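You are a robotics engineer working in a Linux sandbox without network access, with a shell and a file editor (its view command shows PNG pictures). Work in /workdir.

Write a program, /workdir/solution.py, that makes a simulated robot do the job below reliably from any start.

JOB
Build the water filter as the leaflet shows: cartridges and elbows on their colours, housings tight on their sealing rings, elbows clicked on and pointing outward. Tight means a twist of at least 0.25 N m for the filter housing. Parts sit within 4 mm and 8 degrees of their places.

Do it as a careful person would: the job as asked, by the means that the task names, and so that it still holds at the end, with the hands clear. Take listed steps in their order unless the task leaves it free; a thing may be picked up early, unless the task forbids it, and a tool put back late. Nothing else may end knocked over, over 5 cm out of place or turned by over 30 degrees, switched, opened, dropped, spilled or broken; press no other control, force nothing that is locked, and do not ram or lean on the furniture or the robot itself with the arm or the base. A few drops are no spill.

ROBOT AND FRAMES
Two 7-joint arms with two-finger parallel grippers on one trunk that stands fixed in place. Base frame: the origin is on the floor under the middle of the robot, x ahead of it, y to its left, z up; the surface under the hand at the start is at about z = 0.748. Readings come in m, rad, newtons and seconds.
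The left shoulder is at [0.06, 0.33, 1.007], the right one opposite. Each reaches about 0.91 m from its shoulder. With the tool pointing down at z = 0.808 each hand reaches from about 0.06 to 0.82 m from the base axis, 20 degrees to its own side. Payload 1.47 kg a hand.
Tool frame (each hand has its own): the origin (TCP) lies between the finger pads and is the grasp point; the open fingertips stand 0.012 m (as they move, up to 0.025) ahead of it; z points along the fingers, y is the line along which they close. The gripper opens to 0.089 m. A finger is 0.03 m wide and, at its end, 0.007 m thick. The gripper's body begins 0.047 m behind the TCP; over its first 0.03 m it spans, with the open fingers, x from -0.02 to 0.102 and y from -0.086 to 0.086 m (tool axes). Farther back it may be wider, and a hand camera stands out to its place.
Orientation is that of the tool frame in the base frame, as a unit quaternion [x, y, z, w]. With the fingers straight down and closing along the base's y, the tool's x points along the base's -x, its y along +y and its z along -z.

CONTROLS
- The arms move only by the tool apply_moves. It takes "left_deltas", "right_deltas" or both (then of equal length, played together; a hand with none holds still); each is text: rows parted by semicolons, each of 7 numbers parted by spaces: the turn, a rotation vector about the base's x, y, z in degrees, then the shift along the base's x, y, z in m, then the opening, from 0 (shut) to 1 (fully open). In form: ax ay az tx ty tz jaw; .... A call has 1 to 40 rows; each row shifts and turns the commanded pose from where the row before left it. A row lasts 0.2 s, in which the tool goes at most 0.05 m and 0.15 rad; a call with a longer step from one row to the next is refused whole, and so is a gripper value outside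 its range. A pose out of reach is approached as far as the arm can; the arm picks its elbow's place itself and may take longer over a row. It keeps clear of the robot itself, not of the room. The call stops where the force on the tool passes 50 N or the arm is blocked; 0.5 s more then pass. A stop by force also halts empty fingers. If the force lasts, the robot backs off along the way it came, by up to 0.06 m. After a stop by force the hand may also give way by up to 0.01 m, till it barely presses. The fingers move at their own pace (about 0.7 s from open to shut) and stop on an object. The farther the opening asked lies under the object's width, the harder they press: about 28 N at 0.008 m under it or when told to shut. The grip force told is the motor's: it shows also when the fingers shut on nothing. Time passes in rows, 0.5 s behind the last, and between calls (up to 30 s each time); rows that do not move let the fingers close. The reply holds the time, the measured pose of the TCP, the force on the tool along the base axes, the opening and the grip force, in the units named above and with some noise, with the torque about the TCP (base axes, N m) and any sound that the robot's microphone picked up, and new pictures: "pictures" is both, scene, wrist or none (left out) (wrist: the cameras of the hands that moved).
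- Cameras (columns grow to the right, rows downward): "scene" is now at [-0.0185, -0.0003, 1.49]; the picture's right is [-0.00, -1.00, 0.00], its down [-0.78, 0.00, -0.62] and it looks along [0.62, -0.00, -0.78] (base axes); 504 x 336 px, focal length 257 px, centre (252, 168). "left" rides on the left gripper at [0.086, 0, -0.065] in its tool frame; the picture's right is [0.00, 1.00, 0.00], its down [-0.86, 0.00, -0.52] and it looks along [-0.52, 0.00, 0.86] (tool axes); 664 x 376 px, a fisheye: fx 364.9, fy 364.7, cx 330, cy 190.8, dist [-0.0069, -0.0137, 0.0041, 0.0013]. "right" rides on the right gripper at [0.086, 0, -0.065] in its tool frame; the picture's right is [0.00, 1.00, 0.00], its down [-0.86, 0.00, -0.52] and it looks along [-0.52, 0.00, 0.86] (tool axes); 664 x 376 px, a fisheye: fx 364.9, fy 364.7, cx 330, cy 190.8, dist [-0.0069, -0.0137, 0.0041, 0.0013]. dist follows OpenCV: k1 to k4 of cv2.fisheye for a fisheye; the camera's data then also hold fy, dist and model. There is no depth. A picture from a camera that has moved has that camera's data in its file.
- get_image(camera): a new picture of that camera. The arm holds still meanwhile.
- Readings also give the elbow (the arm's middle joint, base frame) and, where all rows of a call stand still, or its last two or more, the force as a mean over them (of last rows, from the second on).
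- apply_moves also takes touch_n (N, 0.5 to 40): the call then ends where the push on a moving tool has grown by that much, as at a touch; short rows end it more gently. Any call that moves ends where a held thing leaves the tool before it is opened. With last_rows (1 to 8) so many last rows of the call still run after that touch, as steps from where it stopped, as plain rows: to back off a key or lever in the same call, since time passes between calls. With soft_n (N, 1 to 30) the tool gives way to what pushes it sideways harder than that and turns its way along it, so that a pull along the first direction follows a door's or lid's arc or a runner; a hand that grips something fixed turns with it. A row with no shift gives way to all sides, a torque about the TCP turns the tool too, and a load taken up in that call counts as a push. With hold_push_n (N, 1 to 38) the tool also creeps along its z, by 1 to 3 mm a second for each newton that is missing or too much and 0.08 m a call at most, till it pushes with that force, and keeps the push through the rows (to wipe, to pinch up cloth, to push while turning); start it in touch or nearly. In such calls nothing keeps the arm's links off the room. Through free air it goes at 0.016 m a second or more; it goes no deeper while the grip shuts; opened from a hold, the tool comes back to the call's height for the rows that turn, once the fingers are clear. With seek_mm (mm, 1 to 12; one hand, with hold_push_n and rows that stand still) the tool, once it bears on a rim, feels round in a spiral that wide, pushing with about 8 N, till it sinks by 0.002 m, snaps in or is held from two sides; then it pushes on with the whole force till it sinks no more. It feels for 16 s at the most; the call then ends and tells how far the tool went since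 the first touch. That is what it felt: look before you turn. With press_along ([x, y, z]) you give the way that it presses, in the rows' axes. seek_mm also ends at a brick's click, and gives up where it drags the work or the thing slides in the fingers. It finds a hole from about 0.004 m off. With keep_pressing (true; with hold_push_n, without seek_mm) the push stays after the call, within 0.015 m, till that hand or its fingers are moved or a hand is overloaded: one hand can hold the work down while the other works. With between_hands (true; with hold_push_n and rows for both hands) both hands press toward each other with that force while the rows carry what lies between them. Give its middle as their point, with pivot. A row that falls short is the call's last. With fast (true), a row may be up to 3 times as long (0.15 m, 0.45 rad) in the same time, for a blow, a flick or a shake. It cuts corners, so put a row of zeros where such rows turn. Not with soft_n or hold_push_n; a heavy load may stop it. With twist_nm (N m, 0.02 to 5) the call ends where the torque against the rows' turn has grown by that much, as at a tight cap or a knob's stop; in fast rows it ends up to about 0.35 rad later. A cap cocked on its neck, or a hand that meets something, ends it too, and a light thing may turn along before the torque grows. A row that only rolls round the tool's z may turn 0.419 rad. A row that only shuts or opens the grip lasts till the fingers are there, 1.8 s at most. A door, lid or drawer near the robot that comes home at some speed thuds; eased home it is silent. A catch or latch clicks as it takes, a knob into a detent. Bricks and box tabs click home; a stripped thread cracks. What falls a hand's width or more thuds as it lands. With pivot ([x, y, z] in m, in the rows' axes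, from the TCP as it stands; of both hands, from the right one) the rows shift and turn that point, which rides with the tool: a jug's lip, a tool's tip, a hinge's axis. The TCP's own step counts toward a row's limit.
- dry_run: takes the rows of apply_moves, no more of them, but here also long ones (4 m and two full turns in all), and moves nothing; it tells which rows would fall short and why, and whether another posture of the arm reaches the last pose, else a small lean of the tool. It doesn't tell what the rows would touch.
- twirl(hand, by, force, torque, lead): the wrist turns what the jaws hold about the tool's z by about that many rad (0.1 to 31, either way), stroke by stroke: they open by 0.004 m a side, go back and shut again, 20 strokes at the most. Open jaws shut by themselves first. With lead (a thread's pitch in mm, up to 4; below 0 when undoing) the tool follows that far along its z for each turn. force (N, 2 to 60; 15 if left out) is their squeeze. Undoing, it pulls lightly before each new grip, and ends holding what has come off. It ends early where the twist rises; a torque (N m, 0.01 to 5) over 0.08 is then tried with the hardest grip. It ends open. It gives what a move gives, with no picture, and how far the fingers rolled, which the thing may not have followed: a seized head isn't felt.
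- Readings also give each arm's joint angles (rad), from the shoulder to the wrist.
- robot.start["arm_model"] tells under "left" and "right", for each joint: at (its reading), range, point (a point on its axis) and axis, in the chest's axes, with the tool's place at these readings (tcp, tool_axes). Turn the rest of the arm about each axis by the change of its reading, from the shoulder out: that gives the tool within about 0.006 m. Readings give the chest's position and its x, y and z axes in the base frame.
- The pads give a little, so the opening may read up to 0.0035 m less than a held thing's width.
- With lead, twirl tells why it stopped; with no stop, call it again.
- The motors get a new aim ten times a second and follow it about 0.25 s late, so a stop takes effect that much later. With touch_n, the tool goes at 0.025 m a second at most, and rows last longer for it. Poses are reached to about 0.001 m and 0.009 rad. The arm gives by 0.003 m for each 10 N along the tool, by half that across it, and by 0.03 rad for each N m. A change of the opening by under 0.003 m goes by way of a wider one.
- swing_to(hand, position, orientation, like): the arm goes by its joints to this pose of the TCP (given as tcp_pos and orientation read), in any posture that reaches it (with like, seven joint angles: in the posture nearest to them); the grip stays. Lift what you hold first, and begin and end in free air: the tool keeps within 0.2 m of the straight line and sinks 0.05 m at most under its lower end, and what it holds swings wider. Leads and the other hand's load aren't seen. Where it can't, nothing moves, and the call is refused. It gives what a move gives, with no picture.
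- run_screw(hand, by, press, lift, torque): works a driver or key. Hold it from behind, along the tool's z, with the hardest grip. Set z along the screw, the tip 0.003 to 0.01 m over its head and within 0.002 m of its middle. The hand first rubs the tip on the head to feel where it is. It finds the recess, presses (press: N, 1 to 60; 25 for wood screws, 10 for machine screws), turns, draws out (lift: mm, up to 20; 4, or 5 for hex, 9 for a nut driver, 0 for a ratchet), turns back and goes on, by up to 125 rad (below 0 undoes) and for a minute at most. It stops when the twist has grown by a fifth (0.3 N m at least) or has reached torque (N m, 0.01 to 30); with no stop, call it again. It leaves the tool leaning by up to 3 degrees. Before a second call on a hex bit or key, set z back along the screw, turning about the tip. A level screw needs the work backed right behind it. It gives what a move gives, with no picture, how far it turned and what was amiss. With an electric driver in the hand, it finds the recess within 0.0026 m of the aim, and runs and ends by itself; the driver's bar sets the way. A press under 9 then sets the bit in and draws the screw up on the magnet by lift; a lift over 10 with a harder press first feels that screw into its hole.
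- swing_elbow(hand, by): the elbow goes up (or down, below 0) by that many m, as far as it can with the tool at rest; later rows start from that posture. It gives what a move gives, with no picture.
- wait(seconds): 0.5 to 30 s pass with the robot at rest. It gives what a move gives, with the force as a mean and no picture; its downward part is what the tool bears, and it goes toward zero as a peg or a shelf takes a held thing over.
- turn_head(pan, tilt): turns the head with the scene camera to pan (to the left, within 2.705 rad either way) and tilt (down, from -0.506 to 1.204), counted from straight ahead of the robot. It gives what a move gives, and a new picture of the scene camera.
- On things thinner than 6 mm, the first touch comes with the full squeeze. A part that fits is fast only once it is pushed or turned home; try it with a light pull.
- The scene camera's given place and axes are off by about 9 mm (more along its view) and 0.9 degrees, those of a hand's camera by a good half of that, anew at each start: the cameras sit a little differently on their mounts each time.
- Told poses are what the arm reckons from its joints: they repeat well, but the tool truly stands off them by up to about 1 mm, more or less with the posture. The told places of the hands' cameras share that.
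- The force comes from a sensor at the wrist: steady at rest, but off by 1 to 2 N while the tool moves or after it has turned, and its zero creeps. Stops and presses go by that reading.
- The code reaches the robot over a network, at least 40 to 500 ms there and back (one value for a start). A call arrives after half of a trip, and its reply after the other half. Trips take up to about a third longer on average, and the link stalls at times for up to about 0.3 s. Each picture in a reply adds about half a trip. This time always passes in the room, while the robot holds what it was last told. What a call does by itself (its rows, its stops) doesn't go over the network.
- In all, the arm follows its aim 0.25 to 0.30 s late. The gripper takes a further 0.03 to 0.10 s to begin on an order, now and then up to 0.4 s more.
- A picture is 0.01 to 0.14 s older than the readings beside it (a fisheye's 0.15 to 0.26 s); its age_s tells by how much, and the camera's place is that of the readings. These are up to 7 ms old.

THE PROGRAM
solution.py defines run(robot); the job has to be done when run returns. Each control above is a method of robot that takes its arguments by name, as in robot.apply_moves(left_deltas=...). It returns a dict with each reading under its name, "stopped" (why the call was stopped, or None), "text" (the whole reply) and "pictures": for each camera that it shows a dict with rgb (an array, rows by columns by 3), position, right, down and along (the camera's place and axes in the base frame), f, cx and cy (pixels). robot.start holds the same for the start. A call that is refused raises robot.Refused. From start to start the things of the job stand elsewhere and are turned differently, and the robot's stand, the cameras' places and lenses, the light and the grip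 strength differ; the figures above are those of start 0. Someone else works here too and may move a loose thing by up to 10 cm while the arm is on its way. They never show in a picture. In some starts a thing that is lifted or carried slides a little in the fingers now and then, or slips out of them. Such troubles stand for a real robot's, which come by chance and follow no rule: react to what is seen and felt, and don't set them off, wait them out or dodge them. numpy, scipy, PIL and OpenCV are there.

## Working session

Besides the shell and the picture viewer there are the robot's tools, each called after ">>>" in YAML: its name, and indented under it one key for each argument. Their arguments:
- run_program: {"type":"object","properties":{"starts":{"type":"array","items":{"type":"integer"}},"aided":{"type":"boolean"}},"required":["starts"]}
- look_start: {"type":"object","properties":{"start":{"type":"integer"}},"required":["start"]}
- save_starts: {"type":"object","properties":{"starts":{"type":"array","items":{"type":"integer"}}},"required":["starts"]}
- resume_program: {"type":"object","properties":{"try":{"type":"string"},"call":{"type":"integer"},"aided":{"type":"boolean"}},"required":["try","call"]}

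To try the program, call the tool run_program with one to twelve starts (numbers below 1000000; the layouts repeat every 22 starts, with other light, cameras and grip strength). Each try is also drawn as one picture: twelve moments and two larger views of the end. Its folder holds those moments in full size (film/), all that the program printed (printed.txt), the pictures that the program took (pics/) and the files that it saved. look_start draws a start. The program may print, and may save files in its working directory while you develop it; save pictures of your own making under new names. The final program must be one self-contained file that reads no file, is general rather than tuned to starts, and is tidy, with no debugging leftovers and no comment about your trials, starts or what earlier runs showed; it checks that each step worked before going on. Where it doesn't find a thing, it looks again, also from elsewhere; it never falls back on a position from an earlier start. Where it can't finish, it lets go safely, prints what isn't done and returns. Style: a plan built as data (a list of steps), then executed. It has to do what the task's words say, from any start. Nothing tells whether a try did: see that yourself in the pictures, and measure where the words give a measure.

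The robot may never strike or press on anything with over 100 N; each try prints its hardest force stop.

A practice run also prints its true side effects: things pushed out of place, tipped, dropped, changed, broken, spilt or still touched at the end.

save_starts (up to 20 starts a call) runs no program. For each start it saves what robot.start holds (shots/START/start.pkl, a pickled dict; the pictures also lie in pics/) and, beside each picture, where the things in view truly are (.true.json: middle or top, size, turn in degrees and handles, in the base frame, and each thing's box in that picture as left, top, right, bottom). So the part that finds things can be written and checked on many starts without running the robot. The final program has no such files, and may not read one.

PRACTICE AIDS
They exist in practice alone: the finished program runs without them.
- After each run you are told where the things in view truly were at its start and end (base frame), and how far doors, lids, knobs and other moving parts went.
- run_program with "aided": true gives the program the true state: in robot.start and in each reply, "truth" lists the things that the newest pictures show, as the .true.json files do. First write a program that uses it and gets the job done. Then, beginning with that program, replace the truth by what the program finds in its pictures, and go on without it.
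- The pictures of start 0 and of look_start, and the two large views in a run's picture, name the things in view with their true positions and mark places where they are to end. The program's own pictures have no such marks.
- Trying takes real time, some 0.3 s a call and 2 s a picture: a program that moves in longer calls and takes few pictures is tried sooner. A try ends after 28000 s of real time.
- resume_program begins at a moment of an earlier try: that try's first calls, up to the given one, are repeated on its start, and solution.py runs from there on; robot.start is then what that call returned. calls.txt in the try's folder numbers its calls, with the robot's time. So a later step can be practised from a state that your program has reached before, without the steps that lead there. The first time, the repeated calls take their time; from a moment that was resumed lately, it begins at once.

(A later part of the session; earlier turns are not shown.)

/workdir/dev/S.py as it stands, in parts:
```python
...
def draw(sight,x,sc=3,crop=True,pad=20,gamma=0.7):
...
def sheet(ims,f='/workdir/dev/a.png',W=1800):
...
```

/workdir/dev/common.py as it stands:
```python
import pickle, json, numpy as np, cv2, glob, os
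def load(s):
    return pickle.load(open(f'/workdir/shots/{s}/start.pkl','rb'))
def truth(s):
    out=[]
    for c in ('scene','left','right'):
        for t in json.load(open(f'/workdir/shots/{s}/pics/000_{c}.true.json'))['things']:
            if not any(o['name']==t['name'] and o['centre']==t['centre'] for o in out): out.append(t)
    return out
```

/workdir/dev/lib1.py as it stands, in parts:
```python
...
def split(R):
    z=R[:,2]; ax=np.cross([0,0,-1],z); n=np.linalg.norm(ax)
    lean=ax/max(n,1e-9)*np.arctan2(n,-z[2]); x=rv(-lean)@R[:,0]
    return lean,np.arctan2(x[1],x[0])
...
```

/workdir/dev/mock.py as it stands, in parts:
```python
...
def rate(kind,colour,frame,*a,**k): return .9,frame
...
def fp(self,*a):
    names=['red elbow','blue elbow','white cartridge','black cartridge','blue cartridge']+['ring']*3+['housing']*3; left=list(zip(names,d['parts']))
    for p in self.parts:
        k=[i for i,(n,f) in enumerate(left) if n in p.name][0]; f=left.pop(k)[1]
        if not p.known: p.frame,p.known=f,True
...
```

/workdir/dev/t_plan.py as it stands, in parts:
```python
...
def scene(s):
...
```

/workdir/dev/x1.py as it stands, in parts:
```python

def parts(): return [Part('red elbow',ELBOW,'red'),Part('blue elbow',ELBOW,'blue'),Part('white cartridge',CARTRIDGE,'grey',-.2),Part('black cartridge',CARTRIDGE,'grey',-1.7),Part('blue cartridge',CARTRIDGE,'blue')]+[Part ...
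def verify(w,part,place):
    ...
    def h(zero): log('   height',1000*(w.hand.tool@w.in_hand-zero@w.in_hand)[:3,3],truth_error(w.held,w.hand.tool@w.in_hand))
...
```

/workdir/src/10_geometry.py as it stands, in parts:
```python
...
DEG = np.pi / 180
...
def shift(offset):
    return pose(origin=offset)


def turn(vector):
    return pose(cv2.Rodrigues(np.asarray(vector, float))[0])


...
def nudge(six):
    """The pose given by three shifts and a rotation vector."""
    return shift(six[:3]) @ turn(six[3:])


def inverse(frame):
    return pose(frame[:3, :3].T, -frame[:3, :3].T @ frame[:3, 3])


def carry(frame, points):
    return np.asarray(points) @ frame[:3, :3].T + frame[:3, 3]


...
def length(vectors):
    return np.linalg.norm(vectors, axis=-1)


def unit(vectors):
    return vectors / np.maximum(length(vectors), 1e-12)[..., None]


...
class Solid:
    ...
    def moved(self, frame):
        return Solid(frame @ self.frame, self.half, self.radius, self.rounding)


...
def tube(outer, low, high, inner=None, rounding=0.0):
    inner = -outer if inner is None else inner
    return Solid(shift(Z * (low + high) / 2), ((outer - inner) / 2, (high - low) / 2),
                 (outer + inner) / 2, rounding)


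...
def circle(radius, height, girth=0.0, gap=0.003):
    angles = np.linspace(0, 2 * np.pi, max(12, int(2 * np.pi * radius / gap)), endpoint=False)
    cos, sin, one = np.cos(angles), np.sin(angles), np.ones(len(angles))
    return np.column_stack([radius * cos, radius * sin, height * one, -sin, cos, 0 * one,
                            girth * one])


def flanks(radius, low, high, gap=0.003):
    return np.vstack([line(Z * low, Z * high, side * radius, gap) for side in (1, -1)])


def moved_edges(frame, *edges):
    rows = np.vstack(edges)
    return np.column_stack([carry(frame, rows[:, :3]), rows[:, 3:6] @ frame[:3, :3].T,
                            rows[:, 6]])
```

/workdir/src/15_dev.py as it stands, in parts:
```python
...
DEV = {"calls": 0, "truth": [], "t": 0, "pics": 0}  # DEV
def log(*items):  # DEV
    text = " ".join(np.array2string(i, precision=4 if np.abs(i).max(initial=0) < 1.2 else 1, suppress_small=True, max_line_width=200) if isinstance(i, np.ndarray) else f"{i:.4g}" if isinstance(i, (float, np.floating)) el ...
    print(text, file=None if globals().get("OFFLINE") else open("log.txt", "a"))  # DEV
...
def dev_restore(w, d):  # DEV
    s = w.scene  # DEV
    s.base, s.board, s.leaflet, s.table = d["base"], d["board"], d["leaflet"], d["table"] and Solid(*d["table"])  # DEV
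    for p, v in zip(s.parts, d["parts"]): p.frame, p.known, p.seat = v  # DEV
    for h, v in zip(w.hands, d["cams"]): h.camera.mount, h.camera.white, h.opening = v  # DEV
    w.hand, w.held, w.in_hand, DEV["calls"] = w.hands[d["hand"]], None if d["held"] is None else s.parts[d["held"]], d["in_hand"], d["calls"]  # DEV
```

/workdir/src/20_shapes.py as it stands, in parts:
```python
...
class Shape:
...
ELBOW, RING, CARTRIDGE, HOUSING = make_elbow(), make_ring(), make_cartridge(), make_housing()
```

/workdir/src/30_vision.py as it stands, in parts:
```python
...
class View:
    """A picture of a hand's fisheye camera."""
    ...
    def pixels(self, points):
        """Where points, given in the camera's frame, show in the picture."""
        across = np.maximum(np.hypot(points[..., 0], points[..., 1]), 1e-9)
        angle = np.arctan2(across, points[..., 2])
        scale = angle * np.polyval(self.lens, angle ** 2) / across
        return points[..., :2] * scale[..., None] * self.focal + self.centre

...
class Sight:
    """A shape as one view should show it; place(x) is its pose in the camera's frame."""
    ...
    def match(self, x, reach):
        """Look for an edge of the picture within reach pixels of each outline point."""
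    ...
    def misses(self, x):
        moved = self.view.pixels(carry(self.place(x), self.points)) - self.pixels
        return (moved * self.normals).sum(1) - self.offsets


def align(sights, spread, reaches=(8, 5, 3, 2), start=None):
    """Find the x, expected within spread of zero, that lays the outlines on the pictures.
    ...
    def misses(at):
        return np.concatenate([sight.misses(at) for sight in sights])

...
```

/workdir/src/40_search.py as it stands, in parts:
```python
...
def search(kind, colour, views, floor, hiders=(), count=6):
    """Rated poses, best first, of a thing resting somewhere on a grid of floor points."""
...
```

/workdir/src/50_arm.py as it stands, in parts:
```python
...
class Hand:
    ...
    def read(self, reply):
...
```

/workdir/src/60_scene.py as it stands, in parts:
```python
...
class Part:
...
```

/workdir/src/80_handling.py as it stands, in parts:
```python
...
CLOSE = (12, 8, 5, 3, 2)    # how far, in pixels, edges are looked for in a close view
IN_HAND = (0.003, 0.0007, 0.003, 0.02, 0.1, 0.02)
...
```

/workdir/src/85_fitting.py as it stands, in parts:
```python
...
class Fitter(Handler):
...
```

```bash
cd /workdir && for s in 3 10 7; do echo "## $s"; grep -E "^=====|^confirm|^inspect|^VERIFY|^leg|SETBACK" runs/010_start$s/log.txt | sed -E 's/ +/ /g; s/(\.[0-9]{2})[0-9]+/\1/g; s/ at \[[^]]*\]//; s/ cost.*//' | sed -E 's/^(confirm|inspect) ([a-z ]+) ([0-9.]+) .*TRUE err/\1 \3/' | grep -v =====| paste -sd'|' | sed 's/|leg/\nleg/g'; done; tail -22 runs/010_start3/log.txt | grep -E "line|#" | cut -c1-200; grep -E "^  #" runs/010_start3/log.txt | tail -3
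```

```text
## 3
leg red elbow right tilt 15 w 0.02|confirm 0.60 [ 0.6 -2. 1.1] tilt 0/1.1 yaw 37.0|inspect 0.52 [ 1.2 -1.7 1.7] tilt 1/0.9 yaw 1.0
leg red elbow left tilt 0 w 0.02|confirm 0.61 [ 0.4 -0.4 2.4] tilt 0/0.5 yaw 0.0|inspect 0.54 [ 0.1 -1.6 1.6] tilt 0/0.6 yaw -87.0|inspect 0.53 [ 0.2 -1.3 1.3] tilt 0/0.7 yaw -87.0|VERIFY red elbow 0.55 [-4. 0.7 5. ] [ 1.2 5.6 -1.9] TRUE err [ 0.5 -2.7 1.7] tilt 1/5.7 yaw -87.0
leg blue elbow right tilt 60 w 0.02|confirm 0.55 [ 0.9 -1.5 2.3] tilt 90/90.2 yaw -85.0|inspect 0.69 [ 1.6 -3. 0. ] tilt 1/1.6 yaw -179.0
leg blue elbow right tilt 0 w 0.02|confirm 0.74 [ 0.9 -1.9 0.5] tilt 0/0.3 yaw -179.0
## 10
leg red elbow right tilt 60 w 0.02|confirm 0.54 [-0. 1.6 1.9] tilt 90/90.7 yaw 2.0|inspect 0.74 [0.3 0.7 0.2] tilt 1/0.4 yaw -179.0
leg red elbow left tilt 0 w 0.02|confirm 0.58 [0.5 0.7 2.2] tilt 0/0.7 yaw 180.0|inspect 0.61 [0.1 1.3 1.7] tilt 1/0.9 yaw -90.0|inspect 0.62 [0.4 0.9 1. ] tilt 0/2.8 yaw -90.0|VERIFY red elbow 0.52 [3.8 0.6 3.5] [ 1.1 -10.2 -0.3] TRUE err [-0.4 2. 0.4] tilt 2/10.3 yaw -90.0
leg blue elbow left tilt 60 w 0.02|confirm 0.63 [0.6 1.8 2.1] tilt 90/90.3 yaw -171.0|inspect 0.63 [-0.3 2.4 1.9] tilt 1/1.7 yaw -2.0
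leg blue elbow left tilt 15 w 0.02|confirm 0.72 [-0. 1.1 2.3] tilt 0/0.6 yaw -2.0|inspect 0.36 [ 0.5 -1.3 2.7] tilt 2/3.2 yaw -104.0|inspect 0.32 [ 0.6 -3.2 3.8] tilt 5/5.9 yaw -103.0|VERIFY blue elbow 0.39 [-4.3 0.5 9.1] [2. 8.1 6. ] TRUE err [-0.6 -7. -4.6] tilt 35/8.4 yaw -107.0
leg ring left tilt 0 w 0.05|confirm 0.89 [0.2 1.1 2.5] tilt 0/0.3 yaw -90.0|inspect 0.42 [-3.3 2. -5.2] tilt 7/6.4 yaw -131.0|inspect 0.79 [-0. 0.3 1.9] tilt 10/8.9 yaw -130.0|VERIFY ring 0.70 [-1.4 -0.7 2.9] [-4.4 2.8 -0.1] TRUE err [-1.7 2.4 -6.4] tilt 21/5.2 yaw -128.0
leg blue cartridge left tilt 15 w 0.03|confirm 0.89 [-0.3 1.3 1.5] tilt 0/0.4 yaw -160.0|inspect 0.75 [-0.2 0.8 1.6] tilt 0/0.6 yaw -170.0|inspect 0.69 [-0.1 0.6 1.7] tilt 0/0.2 yaw -170.0|VERIFY blue cartridge 0.78 [-0.42 -0.31 0.60] [-0.52 0.56 -0.01] TRUE err [-0.9 1.5 1.4] tilt 0/0.8 yaw -170.0
leg housing left tilt 15 w 0.05|confirm 0.65 [-0.3 1.7 1.3] tilt 0/0.1 yaw -169.0|inspect 0.47 [-1. 1.4 0.6] tilt 1/0.4 yaw -108.0|inspect 0.56 [0.2 1.2 0.9] tilt 1/0.5 yaw -108.0|inspect 0.56 [-0.8 0.5 0.9] tilt 1/1.0 yaw -108.0
## 7
leg red elbow right tilt 15 w 0.02|confirm 0.62 [ 1. -2. -0.3] tilt 0/0.6 yaw -77.0|inspect 0.36 [ 0.6 -0.6 -0.1] tilt 5/1.0 yaw -103.0|inspect 0.42 [-0.2 -0.2 0.1] tilt 4/2.2 yaw -102.0|VERIFY red elbow 0.30 [1.5 0.8 4. ] [ 0.9 -0.1 -6.1] TRUE err [-8.2 -4.3 -7.2] tilt 33/0.9 yaw -102.0
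leg blue elbow right tilt 0 w 0.02|confirm 0.66 [ 2.4 -1.1 1.8] tilt 0/0.5 yaw 17.0|inspect 0.44 [-0.4 -2.1 1.2] tilt 1/1.7 yaw -77.0|inspect 0.41 [-1.2 -1.5 0.6] tilt 1/0.8 yaw -76.0|VERIFY blue elbow 0.44 [3.9 0.7 5.3] [ 2. -6. -8.3] TRUE err [-0.5 -4.5 1.4] tilt 0/6.1 yaw -75.0
leg ring right tilt 0 w 0.05|confirm 0.82 [ 0.7 -1.5 1.6] tilt 0/0.2 yaw -90.0|inspect 0.69 [ 0.9 -1.8 1. ] tilt 7/6.3 yaw -51.0|inspect 0.75 [ 0.9 -1.8 1. ] tilt 1/0.7 yaw -51.0|VERIFY ring 0.09 [-0.5 0.5 5.4] [ 0.2 3.8 -0.1] TRUE err [ 2.6 -1.6 -5.5] tilt 20/3.7 yaw -52.0
leg blue cartridge right tilt 0 w 0.03|confirm 0.90 [ 1.1 -1.5 0.3] tilt 0/0.3 yaw -69.0|inspect 0.66 [ 0. -2.6 -1.5] tilt 1/3.1 yaw -89.0|inspect 0.66 [-0.9 -3.3 -1.9] tilt 2/0.1 yaw -89.0|VERIFY blue cartridge 0.67 [-1.6 2.2 -0.4] [2.2 2.3 0. ] TRUE err [ 1.2 -1.9 -0.4] tilt 0/3.1 yaw -88.0
leg housing right tilt 105 w 0.05|confirm 0.72 [-0.5 -1.3 0.4] tilt 90/90.0 yaw -109.0|inspect 0.56 [ 0.3 -0.7 -0. ] tilt 90/90.4 yaw -149.0
leg housing right tilt -30 w 0.05|confirm 0.76 [ 1.2 -1.6 -0.1] tilt 90/90.0 yaw -150.0|inspect 0.64 [ 1.3 -1.1 -0.5] tilt 1/0.7 yaw 147.0|inspect 0.54 [ 0.6 -2.1 -0.9] tilt 0/1.4 yaw 147.0|inspect 0.55 [ 1. -2. -0.3] tilt 1/0.3 yaw 148.0
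  File "solution.py", line 1283, in take
  File "solution.py", line 786, in feel
  File "solution.py", line 743, in play
  File "solution.py", line 174, in call
    r = getattr(self._robot, name)(**kw)  # DEV
  #69 t188 r n6  p [0.3398, 0.1751, 0.8216] F [0.0, -0.2, 0.0] M [0.02, 0.01, -0.01] w 0.0383 0.1 ez 0.99  
  #70 t192 r n29  p [0.3398, 0.1906, 0.8989] F [2.9, -3.5, 0.8] M [0.44, 0.41, 0.08] w 0.0304 0 ez 1.13  {'right hand out of reach, approached as far as the arm can': 'row 18 (row 18: joint 1 at its end (1 is at the shoulder); short by 0.001 m and 0.087 rad)'}
  #71 get_image
```

```bash
cd /workdir/dev && cat ../runs/010_start0/pics/027_left.json; echo; python - <<'E'
import common,numpy as np
st=common.load(3)
for h in('left','right'): print(h,[np.degrees(j['range']).round().tolist() for j in st['arm_model'][h]['joints']] if 'joints' in st['arm_model'][h] else st['arm_model'][h])
E
cat > rp.py <<'E'
from S import *
import json,common,types,build,sys,glob,time
np.set_printoptions(suppress=True,linewidth=200,precision=1)
cv2.setNumThreads(1)
def parts(): return [Part('red elbow',ELBOW,'red'),Part('blue elbow',ELBOW,'blue'),Part('white cartridge',CARTRIDGE,'grey',-.2),Part('black cartridge',CARTRIDGE,'grey',-1.7),Part('blue cartridge',CARTRIDGE,'blue')]+[Part('ring',RING,'dark line') for _ in range(3)]+[Part('housing',HOUSING,'pale') for _ in range(3)]
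_st=common.load(0); _c={}
def states(run):
    if run not in _c: _c[run]=build.states(run)
    return _c[run]
def at(run,call):
    """worker and view for the get_image that is call number `call`"""
    S=states(run); i=[i for i,d in enumerate(S) if d['calls']==call-1][-1]; d=S[i]
    w=Fitter(types.SimpleNamespace(start=_st),parts()); dev_restore(w,d); h=w.hand; h.tool,h.width=d['tool'],d['width']
    f=f'/workdir/runs/{run}/pics/{call:03d}_{h.side}'; pic=json.load(open(f+'.json')); pic['rgb']=cv2.imread(f+'.png')[...,::-1]
    DEV['truth']=d['truth']+(S[i+1]['truth'] if w.held is None and i+1<len(S) and False else [])
    v=View(pic,h.tool,h.width,h.camera); h.look=lambda:v
    return w,v
def events(run,*words):
    L=open(f'/workdir/runs/{run}/log.txt').read().splitlines(); c=None; out=[]
    for l in L:
        if l.endswith('get_image'): c=int(l.split()[0][1:])
        elif all(x in l for x in words) and not l.startswith('  #'): out.append((run,c,l))
    return out
def overlay(v,shape,frame,hiders=(),label='',**k):
    im=draw(Sight(v,shape,lambda x:inverse(v.frame)@frame,hiders),None,**k); cv2.putText(im,label,(2,12),0,.45,(0,255,255),1); return im
def runs(n): return sorted(p.split('/')[-1] for p in glob.glob(f'/workdir/runs/{n:03d}_*'))
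E
cat > t3.py <<'E'
from rp import *
ims=[]
for r in runs(10):
  for run,c,l in events(r,'inspect','elbow')[::2]:
    w,v=at(run,c); p=w.held; s,f=rate(p.kind,p.colour,w.hand.tool@w.in_hand,[v],(),IN_HAND,reaches=CLOSE,axes=w.hand.tool[:3,:3])
    ims.append(overlay(v,ELBOW.shape,f,label=f'{run[9:]}:{c} {s:.2f}',sc=3,pad=12))
sheet(ims)
E
python t3.py
```

```text
left {'at': [0.69324, -0.21276, -0.23475, 2.12337, -0.05219, 1.22644, -2.66006], 'range': [[-3.05433, 3.05433], [-2.02458, 2.05949], [-3.05433, 3.05433], [-0.05236, 3.15905], [-3.05433, 3.05433], [-1.65806, 3.10669], [-3.05433, 3.05433]], 'point': [[0.06, 0.33, 0.0], [0.06, 0.33, 0.0], [0.0124, 0.3695, 0.2864], [0.0586, 0.347, 0.2972], [0.3694, 0.1893, 0.2542], [0.3694, 0.1893, 0.2542], [0.4367, 0.1541, 0.1571]], 'axis': [[0.0, 0.0, -1.0], [0.639, 0.7692, 0.0], [0.1624, -0.1349, -0.9775], [0.4467, 0.8933, -0.0491], [-0.8341, 0.4357, 0.3382], [0.4629, 0.8864, 0.0], [0.0006, -0.0003, 1.0]], 'slides': [False, False, False, False, False, False, False], 'tcp': [0.4366, 0.1542, 0.0073], 'tool_axes': [[-1.0, -0.0003, 0.0006], [-0.0003, 1.0, 0.0003], [-0.0006, 0.0003, -1.0]]}
right {'at': [1.09502, -0.58538, -0.42464, 2.09021, -0.23021, 1.59488, -2.41257], 'range': [[-3.05433, 3.05433], [-2.02458, 2.05949], [-3.05433, 3.05433], [-0.05236, 3.15905], [-3.05433, 3.05433], [-1.65806, 3.10669], [-3.05433, 3.05433]], 'point': [[0.06, -0.33, 0.0], [0.06, -0.33, 0.0], [-0.0142, -0.4739, 0.2442], [0.0233, -0.4484, 0.2706], [0.2891, -0.2346, 0.3541], [0.2891, -0.2346, 0.3541], [0.3458, -0.184, 0.257]], 'axis': [[0.0, 0.0, 1.0], [-0.8889, 0.4581, 0.0], [-0.2531, -0.4911, 0.8335], [-0.6527, 0.7226, 0.2276], [0.7456, 0.666, 0.0233], [-0.6662, 0.7458, -0.0006], [-0.0002, -0.001, -1.0]], 'slides': [False, False, False, False, False,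 False, False], 'tcp': [0.3457, -0.1842, 0.1072], 'tool_axes': [[-1.0, -0.0001, 0.0002], [-0.0001, 1.0, -0.001], [-0.0002, -0.001, -1.0]]}cat: ../runs/010_start0/pics/027_left.json: No such file or directory
Traceback (most recent call last):
  File "/workdir/dev/t3.py", line 5, in <module>
    w,v=at(run,c); p=w.held; s,f=rate(p.kind,p.colour,w.hand.tool@w.in_hand,[v],(),IN_HAND,reaches=CLOSE,axes=w.hand.tool[:3,:3])
        ~~^^^^^^^
  File "/workdir/dev/rp.py", line 12, in at
    S=states(run); i=[i for i,d in enumerate(S) if d['calls']==call-1][-1]; d=S[i]
                     ~~~~~~~~~~~~~~~~~~~~~~~~~~~~~~~~~~~~~~~~~~~~~~~~~^^^^
IndexError: list index out of range
```

View /workdir/dev/a.png

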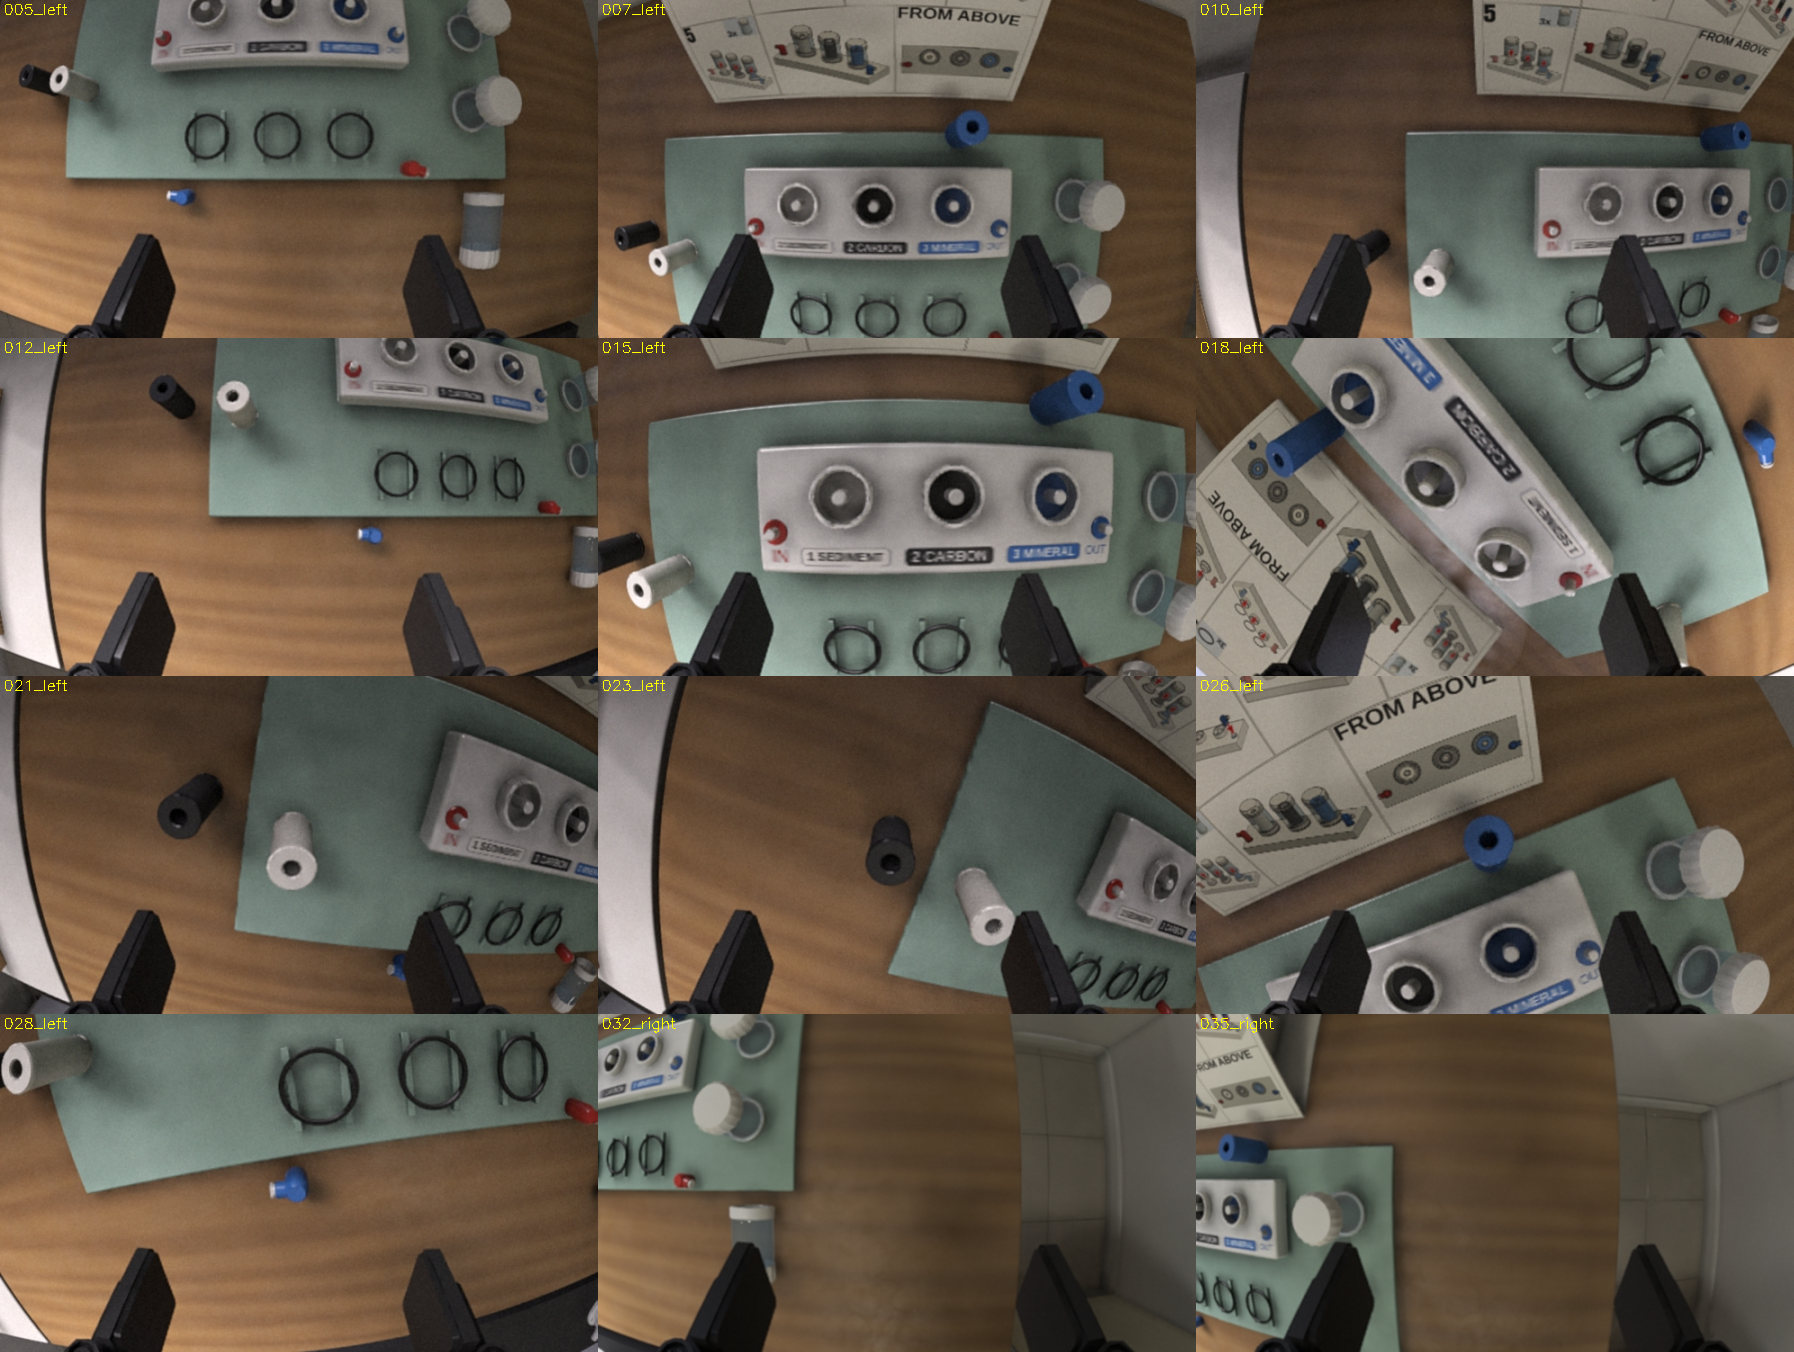

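```bash
cd /workdir/dev && ls ../runs/010_start0/pics | grep png | tr '\n' ' '; grep get_image ../runs/010_start0/log.txt | tr -d '\n' | sed 's/get_image//g'; echo; tail -3 ../runs/010_start0/calls.txt; cat $(ls ../runs/010_start0/pics/*left.json | tail -1) | tr -d ' \n'; ls ../runs/010_start0
```

```text
000_left.png 000_right.png 000_scene.png 007_left.png 009_left.png 012_left.png 014_left.png 017_left.png 021_right.png 024_right.png 026_right.png 029_right.png 032_right.png 036_left.png 047_left.png 049_left.png 061_left.png 065_right.png 072_right.png 075_right.png 085_right.png 088_right.png 095_right.png 098_right.png 104_right.png 106_right.png 112_right.png 114_right.png 120_right.png 124_left.png 131_left.png 137_left.png 141_left.png   #5   #7   #9   #11   #13   #16   #18   #20   #22   #24   #27   #35   #37   #47   #50   #55   #58   #67   #69   #75   #78   #83   #85   #90   #92   #97   #100   #106   #112   #115 
113 258.7 s apply_moves
114 259.9 s apply_moves
115 260.1 s get_image
{"position":[0.6622,0.0654,0.9157],"right":[0.984,0.1783,-0.002],"down":[0.0843,-0.4554,0.8863],"along":[0.1571,-0.8722,-0.4631],"f":364.9,"cx":330.0,"cy":190.8,"fy":364.7,"dist":[-0.0069,-0.0137,0.0041,0.0013],"model":"fisheye","age_s":0.186}calls.txt
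film
film.png
log.txt
pics
printed.txt
solution.py
states.pkl
```

```bash
cd /workdir/dev && python - <<'E'
s=open('rp.py').read()
s=s.replace("d['calls']==call-1","d['calls']==call")
s=s.replace("f=f'/workdir/runs/{run}/pics/{call:03d}_{h.side}';","fs=[f for f in sorted(glob.glob(f'/workdir/runs/{run}/pics/*.png'),key=lambda f:int(f.split('/')[-1].split('_')[0])) if 'scene' not in f]; f=fs[i-len(S)][:-4]; assert h.side in f;")
open('rp.py','w').write(s)
E
rm a.png; python t3.py
```

```text
(no output)
```

View /workdir/dev/a.png

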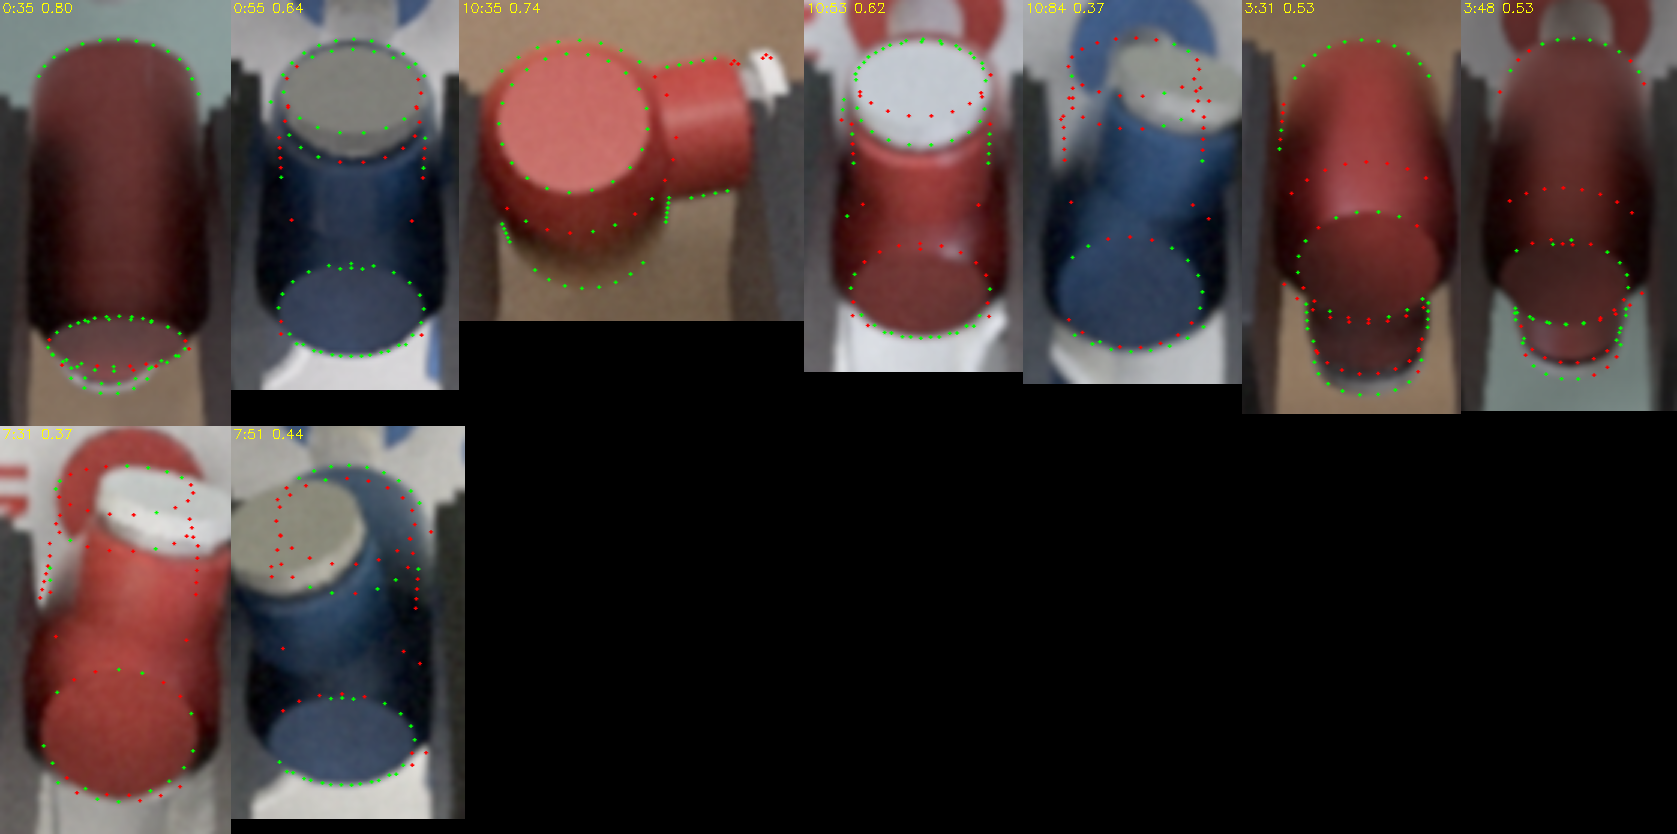

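```bash
cd /workdir/dev && export OMP_NUM_THREADS=1 OPENBLAS_NUM_THREADS=1; cat > fitelbow.py <<'E'
from rp import *
import re
from scipy.optimize import least_squares
def offset(r):
    e=[np.array(re.search(r'TRUE err \[(.*?)\]',l).group(1).split(),float) for _,_,l in events(r,'sight base','TRUE')]; o=np.mean(e,0)/1000; o[2]+=.0008; return o
def truepose(l,r,guess):
    c=np.array(eval(re.search(r' at (\[.*?\])',l).group(1)))+offset(r); tilt=float(re.search(r'tilt (\d+)',l).group(1)); yaw=float(l.split('yaw')[-1])
    if tilt>8: return None
    return shift(c)@turn(Z*yaw*DEG)@shift((-.0036,0,-.0165))
names='rb rt zt zc r0 z0 zs rs xs rw x1 x2'.split(); p0=np.array([9.8,7,33.3,30.5,9.2,.3,24.7,6.8,16,6.2,18.5,20.8])/1000
def shape(p):
    rb,rt,zt,zc,r0,z0,zs,rs,xs,rw,x1,x2=p; sp=shift(Z*zs)@turn(Y*np.pi/2)
    C=lambda r,z:circle(.008,0,gap=.002)*[r/.008,r/.008,1,1,1,1,1]+[0,0,z,0,0,0,0]
    E=[flanks(rb,.002,.028,.002),C(r0,z0),C(rt,zt),C(rb,zc)]+[moved_edges(sp,e) for e in(flanks(rs,.0105,.015,.001),C(rs,xs),C(rw,x1),C(rw,x2))]
    so=[tube(rb-.0001,.0005,zc,rounding=.0005),tube(rt,.01,zt),tube((rt+rb)/2,.01,(zt+zc)/2),tube(rs,0,xs).moved(sp),tube(rw,x1,x2).moved(sp),tube(rw-.001,0,x2).moved(sp)]
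    return Shape(np.vstack(E),so),np.concatenate([[i]*len(e) for i,e in enumerate(E)])
D=[]
for r in runs(10):
  for run,c,l in events(r,'elbow','TRUE'):
    if l.split()[0] not in('confirm','inspect','VERIFY'): continue
    w,v=at(run,c); f=truepose(l,r,None)
    if f is None and l.startswith('confirm'): f=w.scene.parts['blue' in l].frame
    if f is not None: D.append((v,f,f'{run[9:]}:{c}'))
p=p0.copy(); XS=[np.zeros(6) for _ in D]; sp=np.array([.0005]*3+[.02,.02,.02]); mid=shift(Z*.0165)
place=lambda v,f:(lambda x:inverse(v.frame)@f@mid@nudge(x)@inverse(mid))
def allpix(sh,v,fr):
    eye=inverse(fr)[:3,3]; pl,di,g=np.hsplit(sh.edges,[3,6]); t=eye-pl; t-=di*(t*di).sum(1,keepdims=True); s=np.minimum(abs(g)/length(t)[:,None],1)
    return v.pixels(carry(fr,pl+g*np.sqrt(1-s**2)*np.cross(di,unit(t))+abs(g)*s*unit(t)))
for it,reach in enumerate((5,4,3,3,2,2,2)):
    sh,ids=shape(p); H=np.eye(12)/.001**2; g=(p-p0)/.001**2; sup=np.zeros((8,2)); sc=[]
    for k,(v,f,_) in enumerate(D):
        S=Sight(v,sh,place(v,f)); XS[k],s=align([S],sp,(reach,reach),XS[k]); x=XS[k]; S.match(x,reach); sc.append(s)
        m=S.misses(x); w=S.weights/(1+(m/1.)**2)/4; b=allpix(sh,v,S.place(x))[S.kept]
        Jp=np.column_stack([((allpix(shape(p+1e-5*e)[0],v,S.place(x))[S.kept]-b)*S.normals).sum(1)/1e-5 for e in np.eye(12)])
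        Jx=np.column_stack([(S.misses(x+1e-5*e)-m)/1e-5 for e in np.eye(6)])
        A=(Jx.T*w)@Jx+np.diag(sp**-2.); B=(Jp.T*w)@Jx; gx=Jx.T@(w*m)+x/sp**2
        H+=(Jp.T*w)@Jp-B@np.linalg.solve(A,B.T); g+=Jp.T@(w*m)-B@np.linalg.solve(A,gx)
        np.add.at(sup,ids[S.kept],np.c_[S.weights*np.exp(-(m/1.3)**2),np.ones(len(m))])
    p-=np.linalg.solve(H,g)
print(dict(zip(names,(p*1000).round(2).tolist())),np.mean(sc),(sup[:,0]/sup[:,1]*100).round(),sup[:,1],np.mean(XS,0)*1000)
sheet([overlay(v,sh,v.frame@place(v,f)(x),label=f'{n} {s:.2f}',sc=2,pad=8) for (v,f,n),x,s in zip(D,XS,sc)])
E
rm a.png; python fitelbow.py
```

```text
{'rb': 9.98, 'rt': 7.04, 'zt': 33.47, 'zc': 29.55, 'r0': 10.06, 'z0': 1.79, 'zs': 24.35, 'rs': 6.98, 'xs': 16.45, 'rw': 6.45, 'x1': 18.75, 'x2': 21.01} 0.44685516798495273 [63. 46. 49. 36. 45. 41. 37. 42.] [519. 371. 831. 592. 291. 482. 447. 634.] [-0.2 -0.1 -0.  -2.3 -4.2  1.6]
```

View /workdir/dev/a.png

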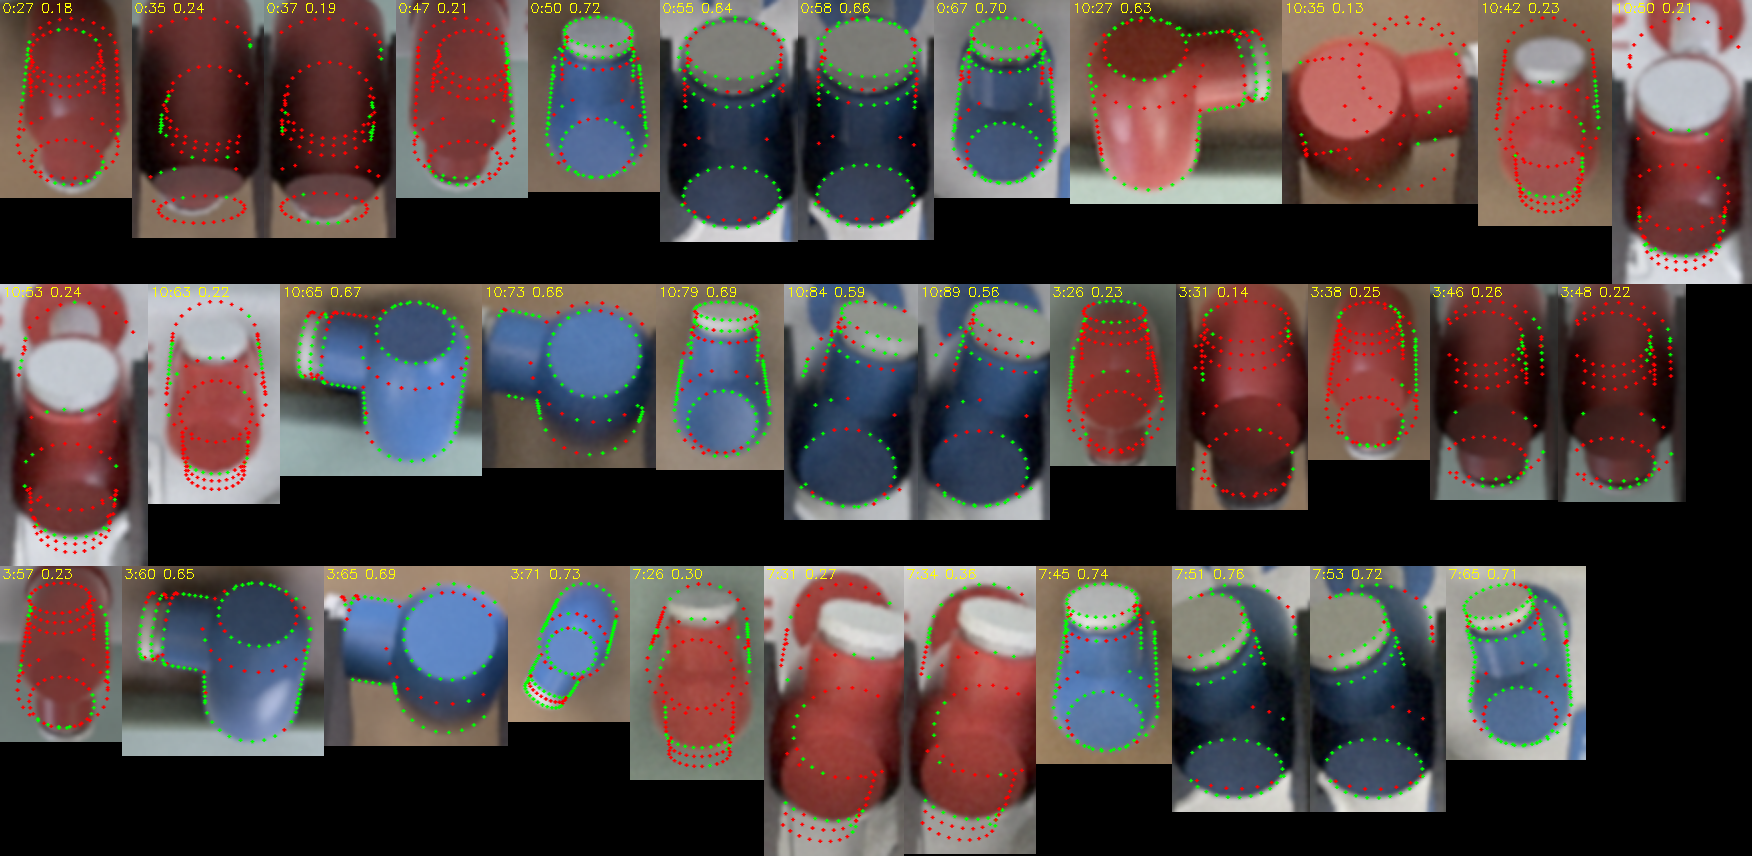

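```bash
cd /workdir/dev && export OMP_NUM_THREADS=1 OPENBLAS_NUM_THREADS=1; sed -i "s/turn(Z\*yaw\*DEG)/turn(Z*(yaw+180*('red' in l))*DEG)/" fitelbow.py; python fitelbow.py; sed -i 's/C(rt,zt),C(rb,zc)\]/C(rt,zt),np.vstack([C(rb-.003,zc)+[0,0,0,0,0,0,g] for g in(.003,-.003)])]/; s/tube((rt+rb)\/2,.01,(zt+zc)\/2)/tube(rb+.0003,.01,zc+.0033,rounding=.0033)/' fitelbow.py;  python fitelbow.py
```

```text
{'rb': 9.86, 'rt': 7.02, 'zt': 33.4, 'zc': 29.37, 'r0': 9.55, 'z0': 0.66, 'zs': 24.54, 'rs': 6.88, 'xs': 16.51, 'rw': 6.41, 'x1': 18.87, 'x2': 21.1} 0.6730625691463922 [83. 71. 72. 46. 69. 54. 73. 72.] [515. 343. 840. 581. 287. 483. 447. 604.] [-0.   0.1 -0.  -1.   0.5 -0.5]
{'rb': 9.84, 'rt': 7.02, 'zt': 33.4, 'zc': 28.73, 'r0': 9.56, 'z0': 0.65, 'zs': 24.55, 'rs': 6.87, 'xs': 16.49, 'rw': 6.41, 'x1': 18.86, 'x2': 21.09} 0.6860570112167265 [83. 72. 71. 51. 73. 54. 73. 72.] [516. 346. 840. 553. 267. 480. 446. 604.] [ 0.   0.1 -0.  -1.   0.2 -0.2]
```

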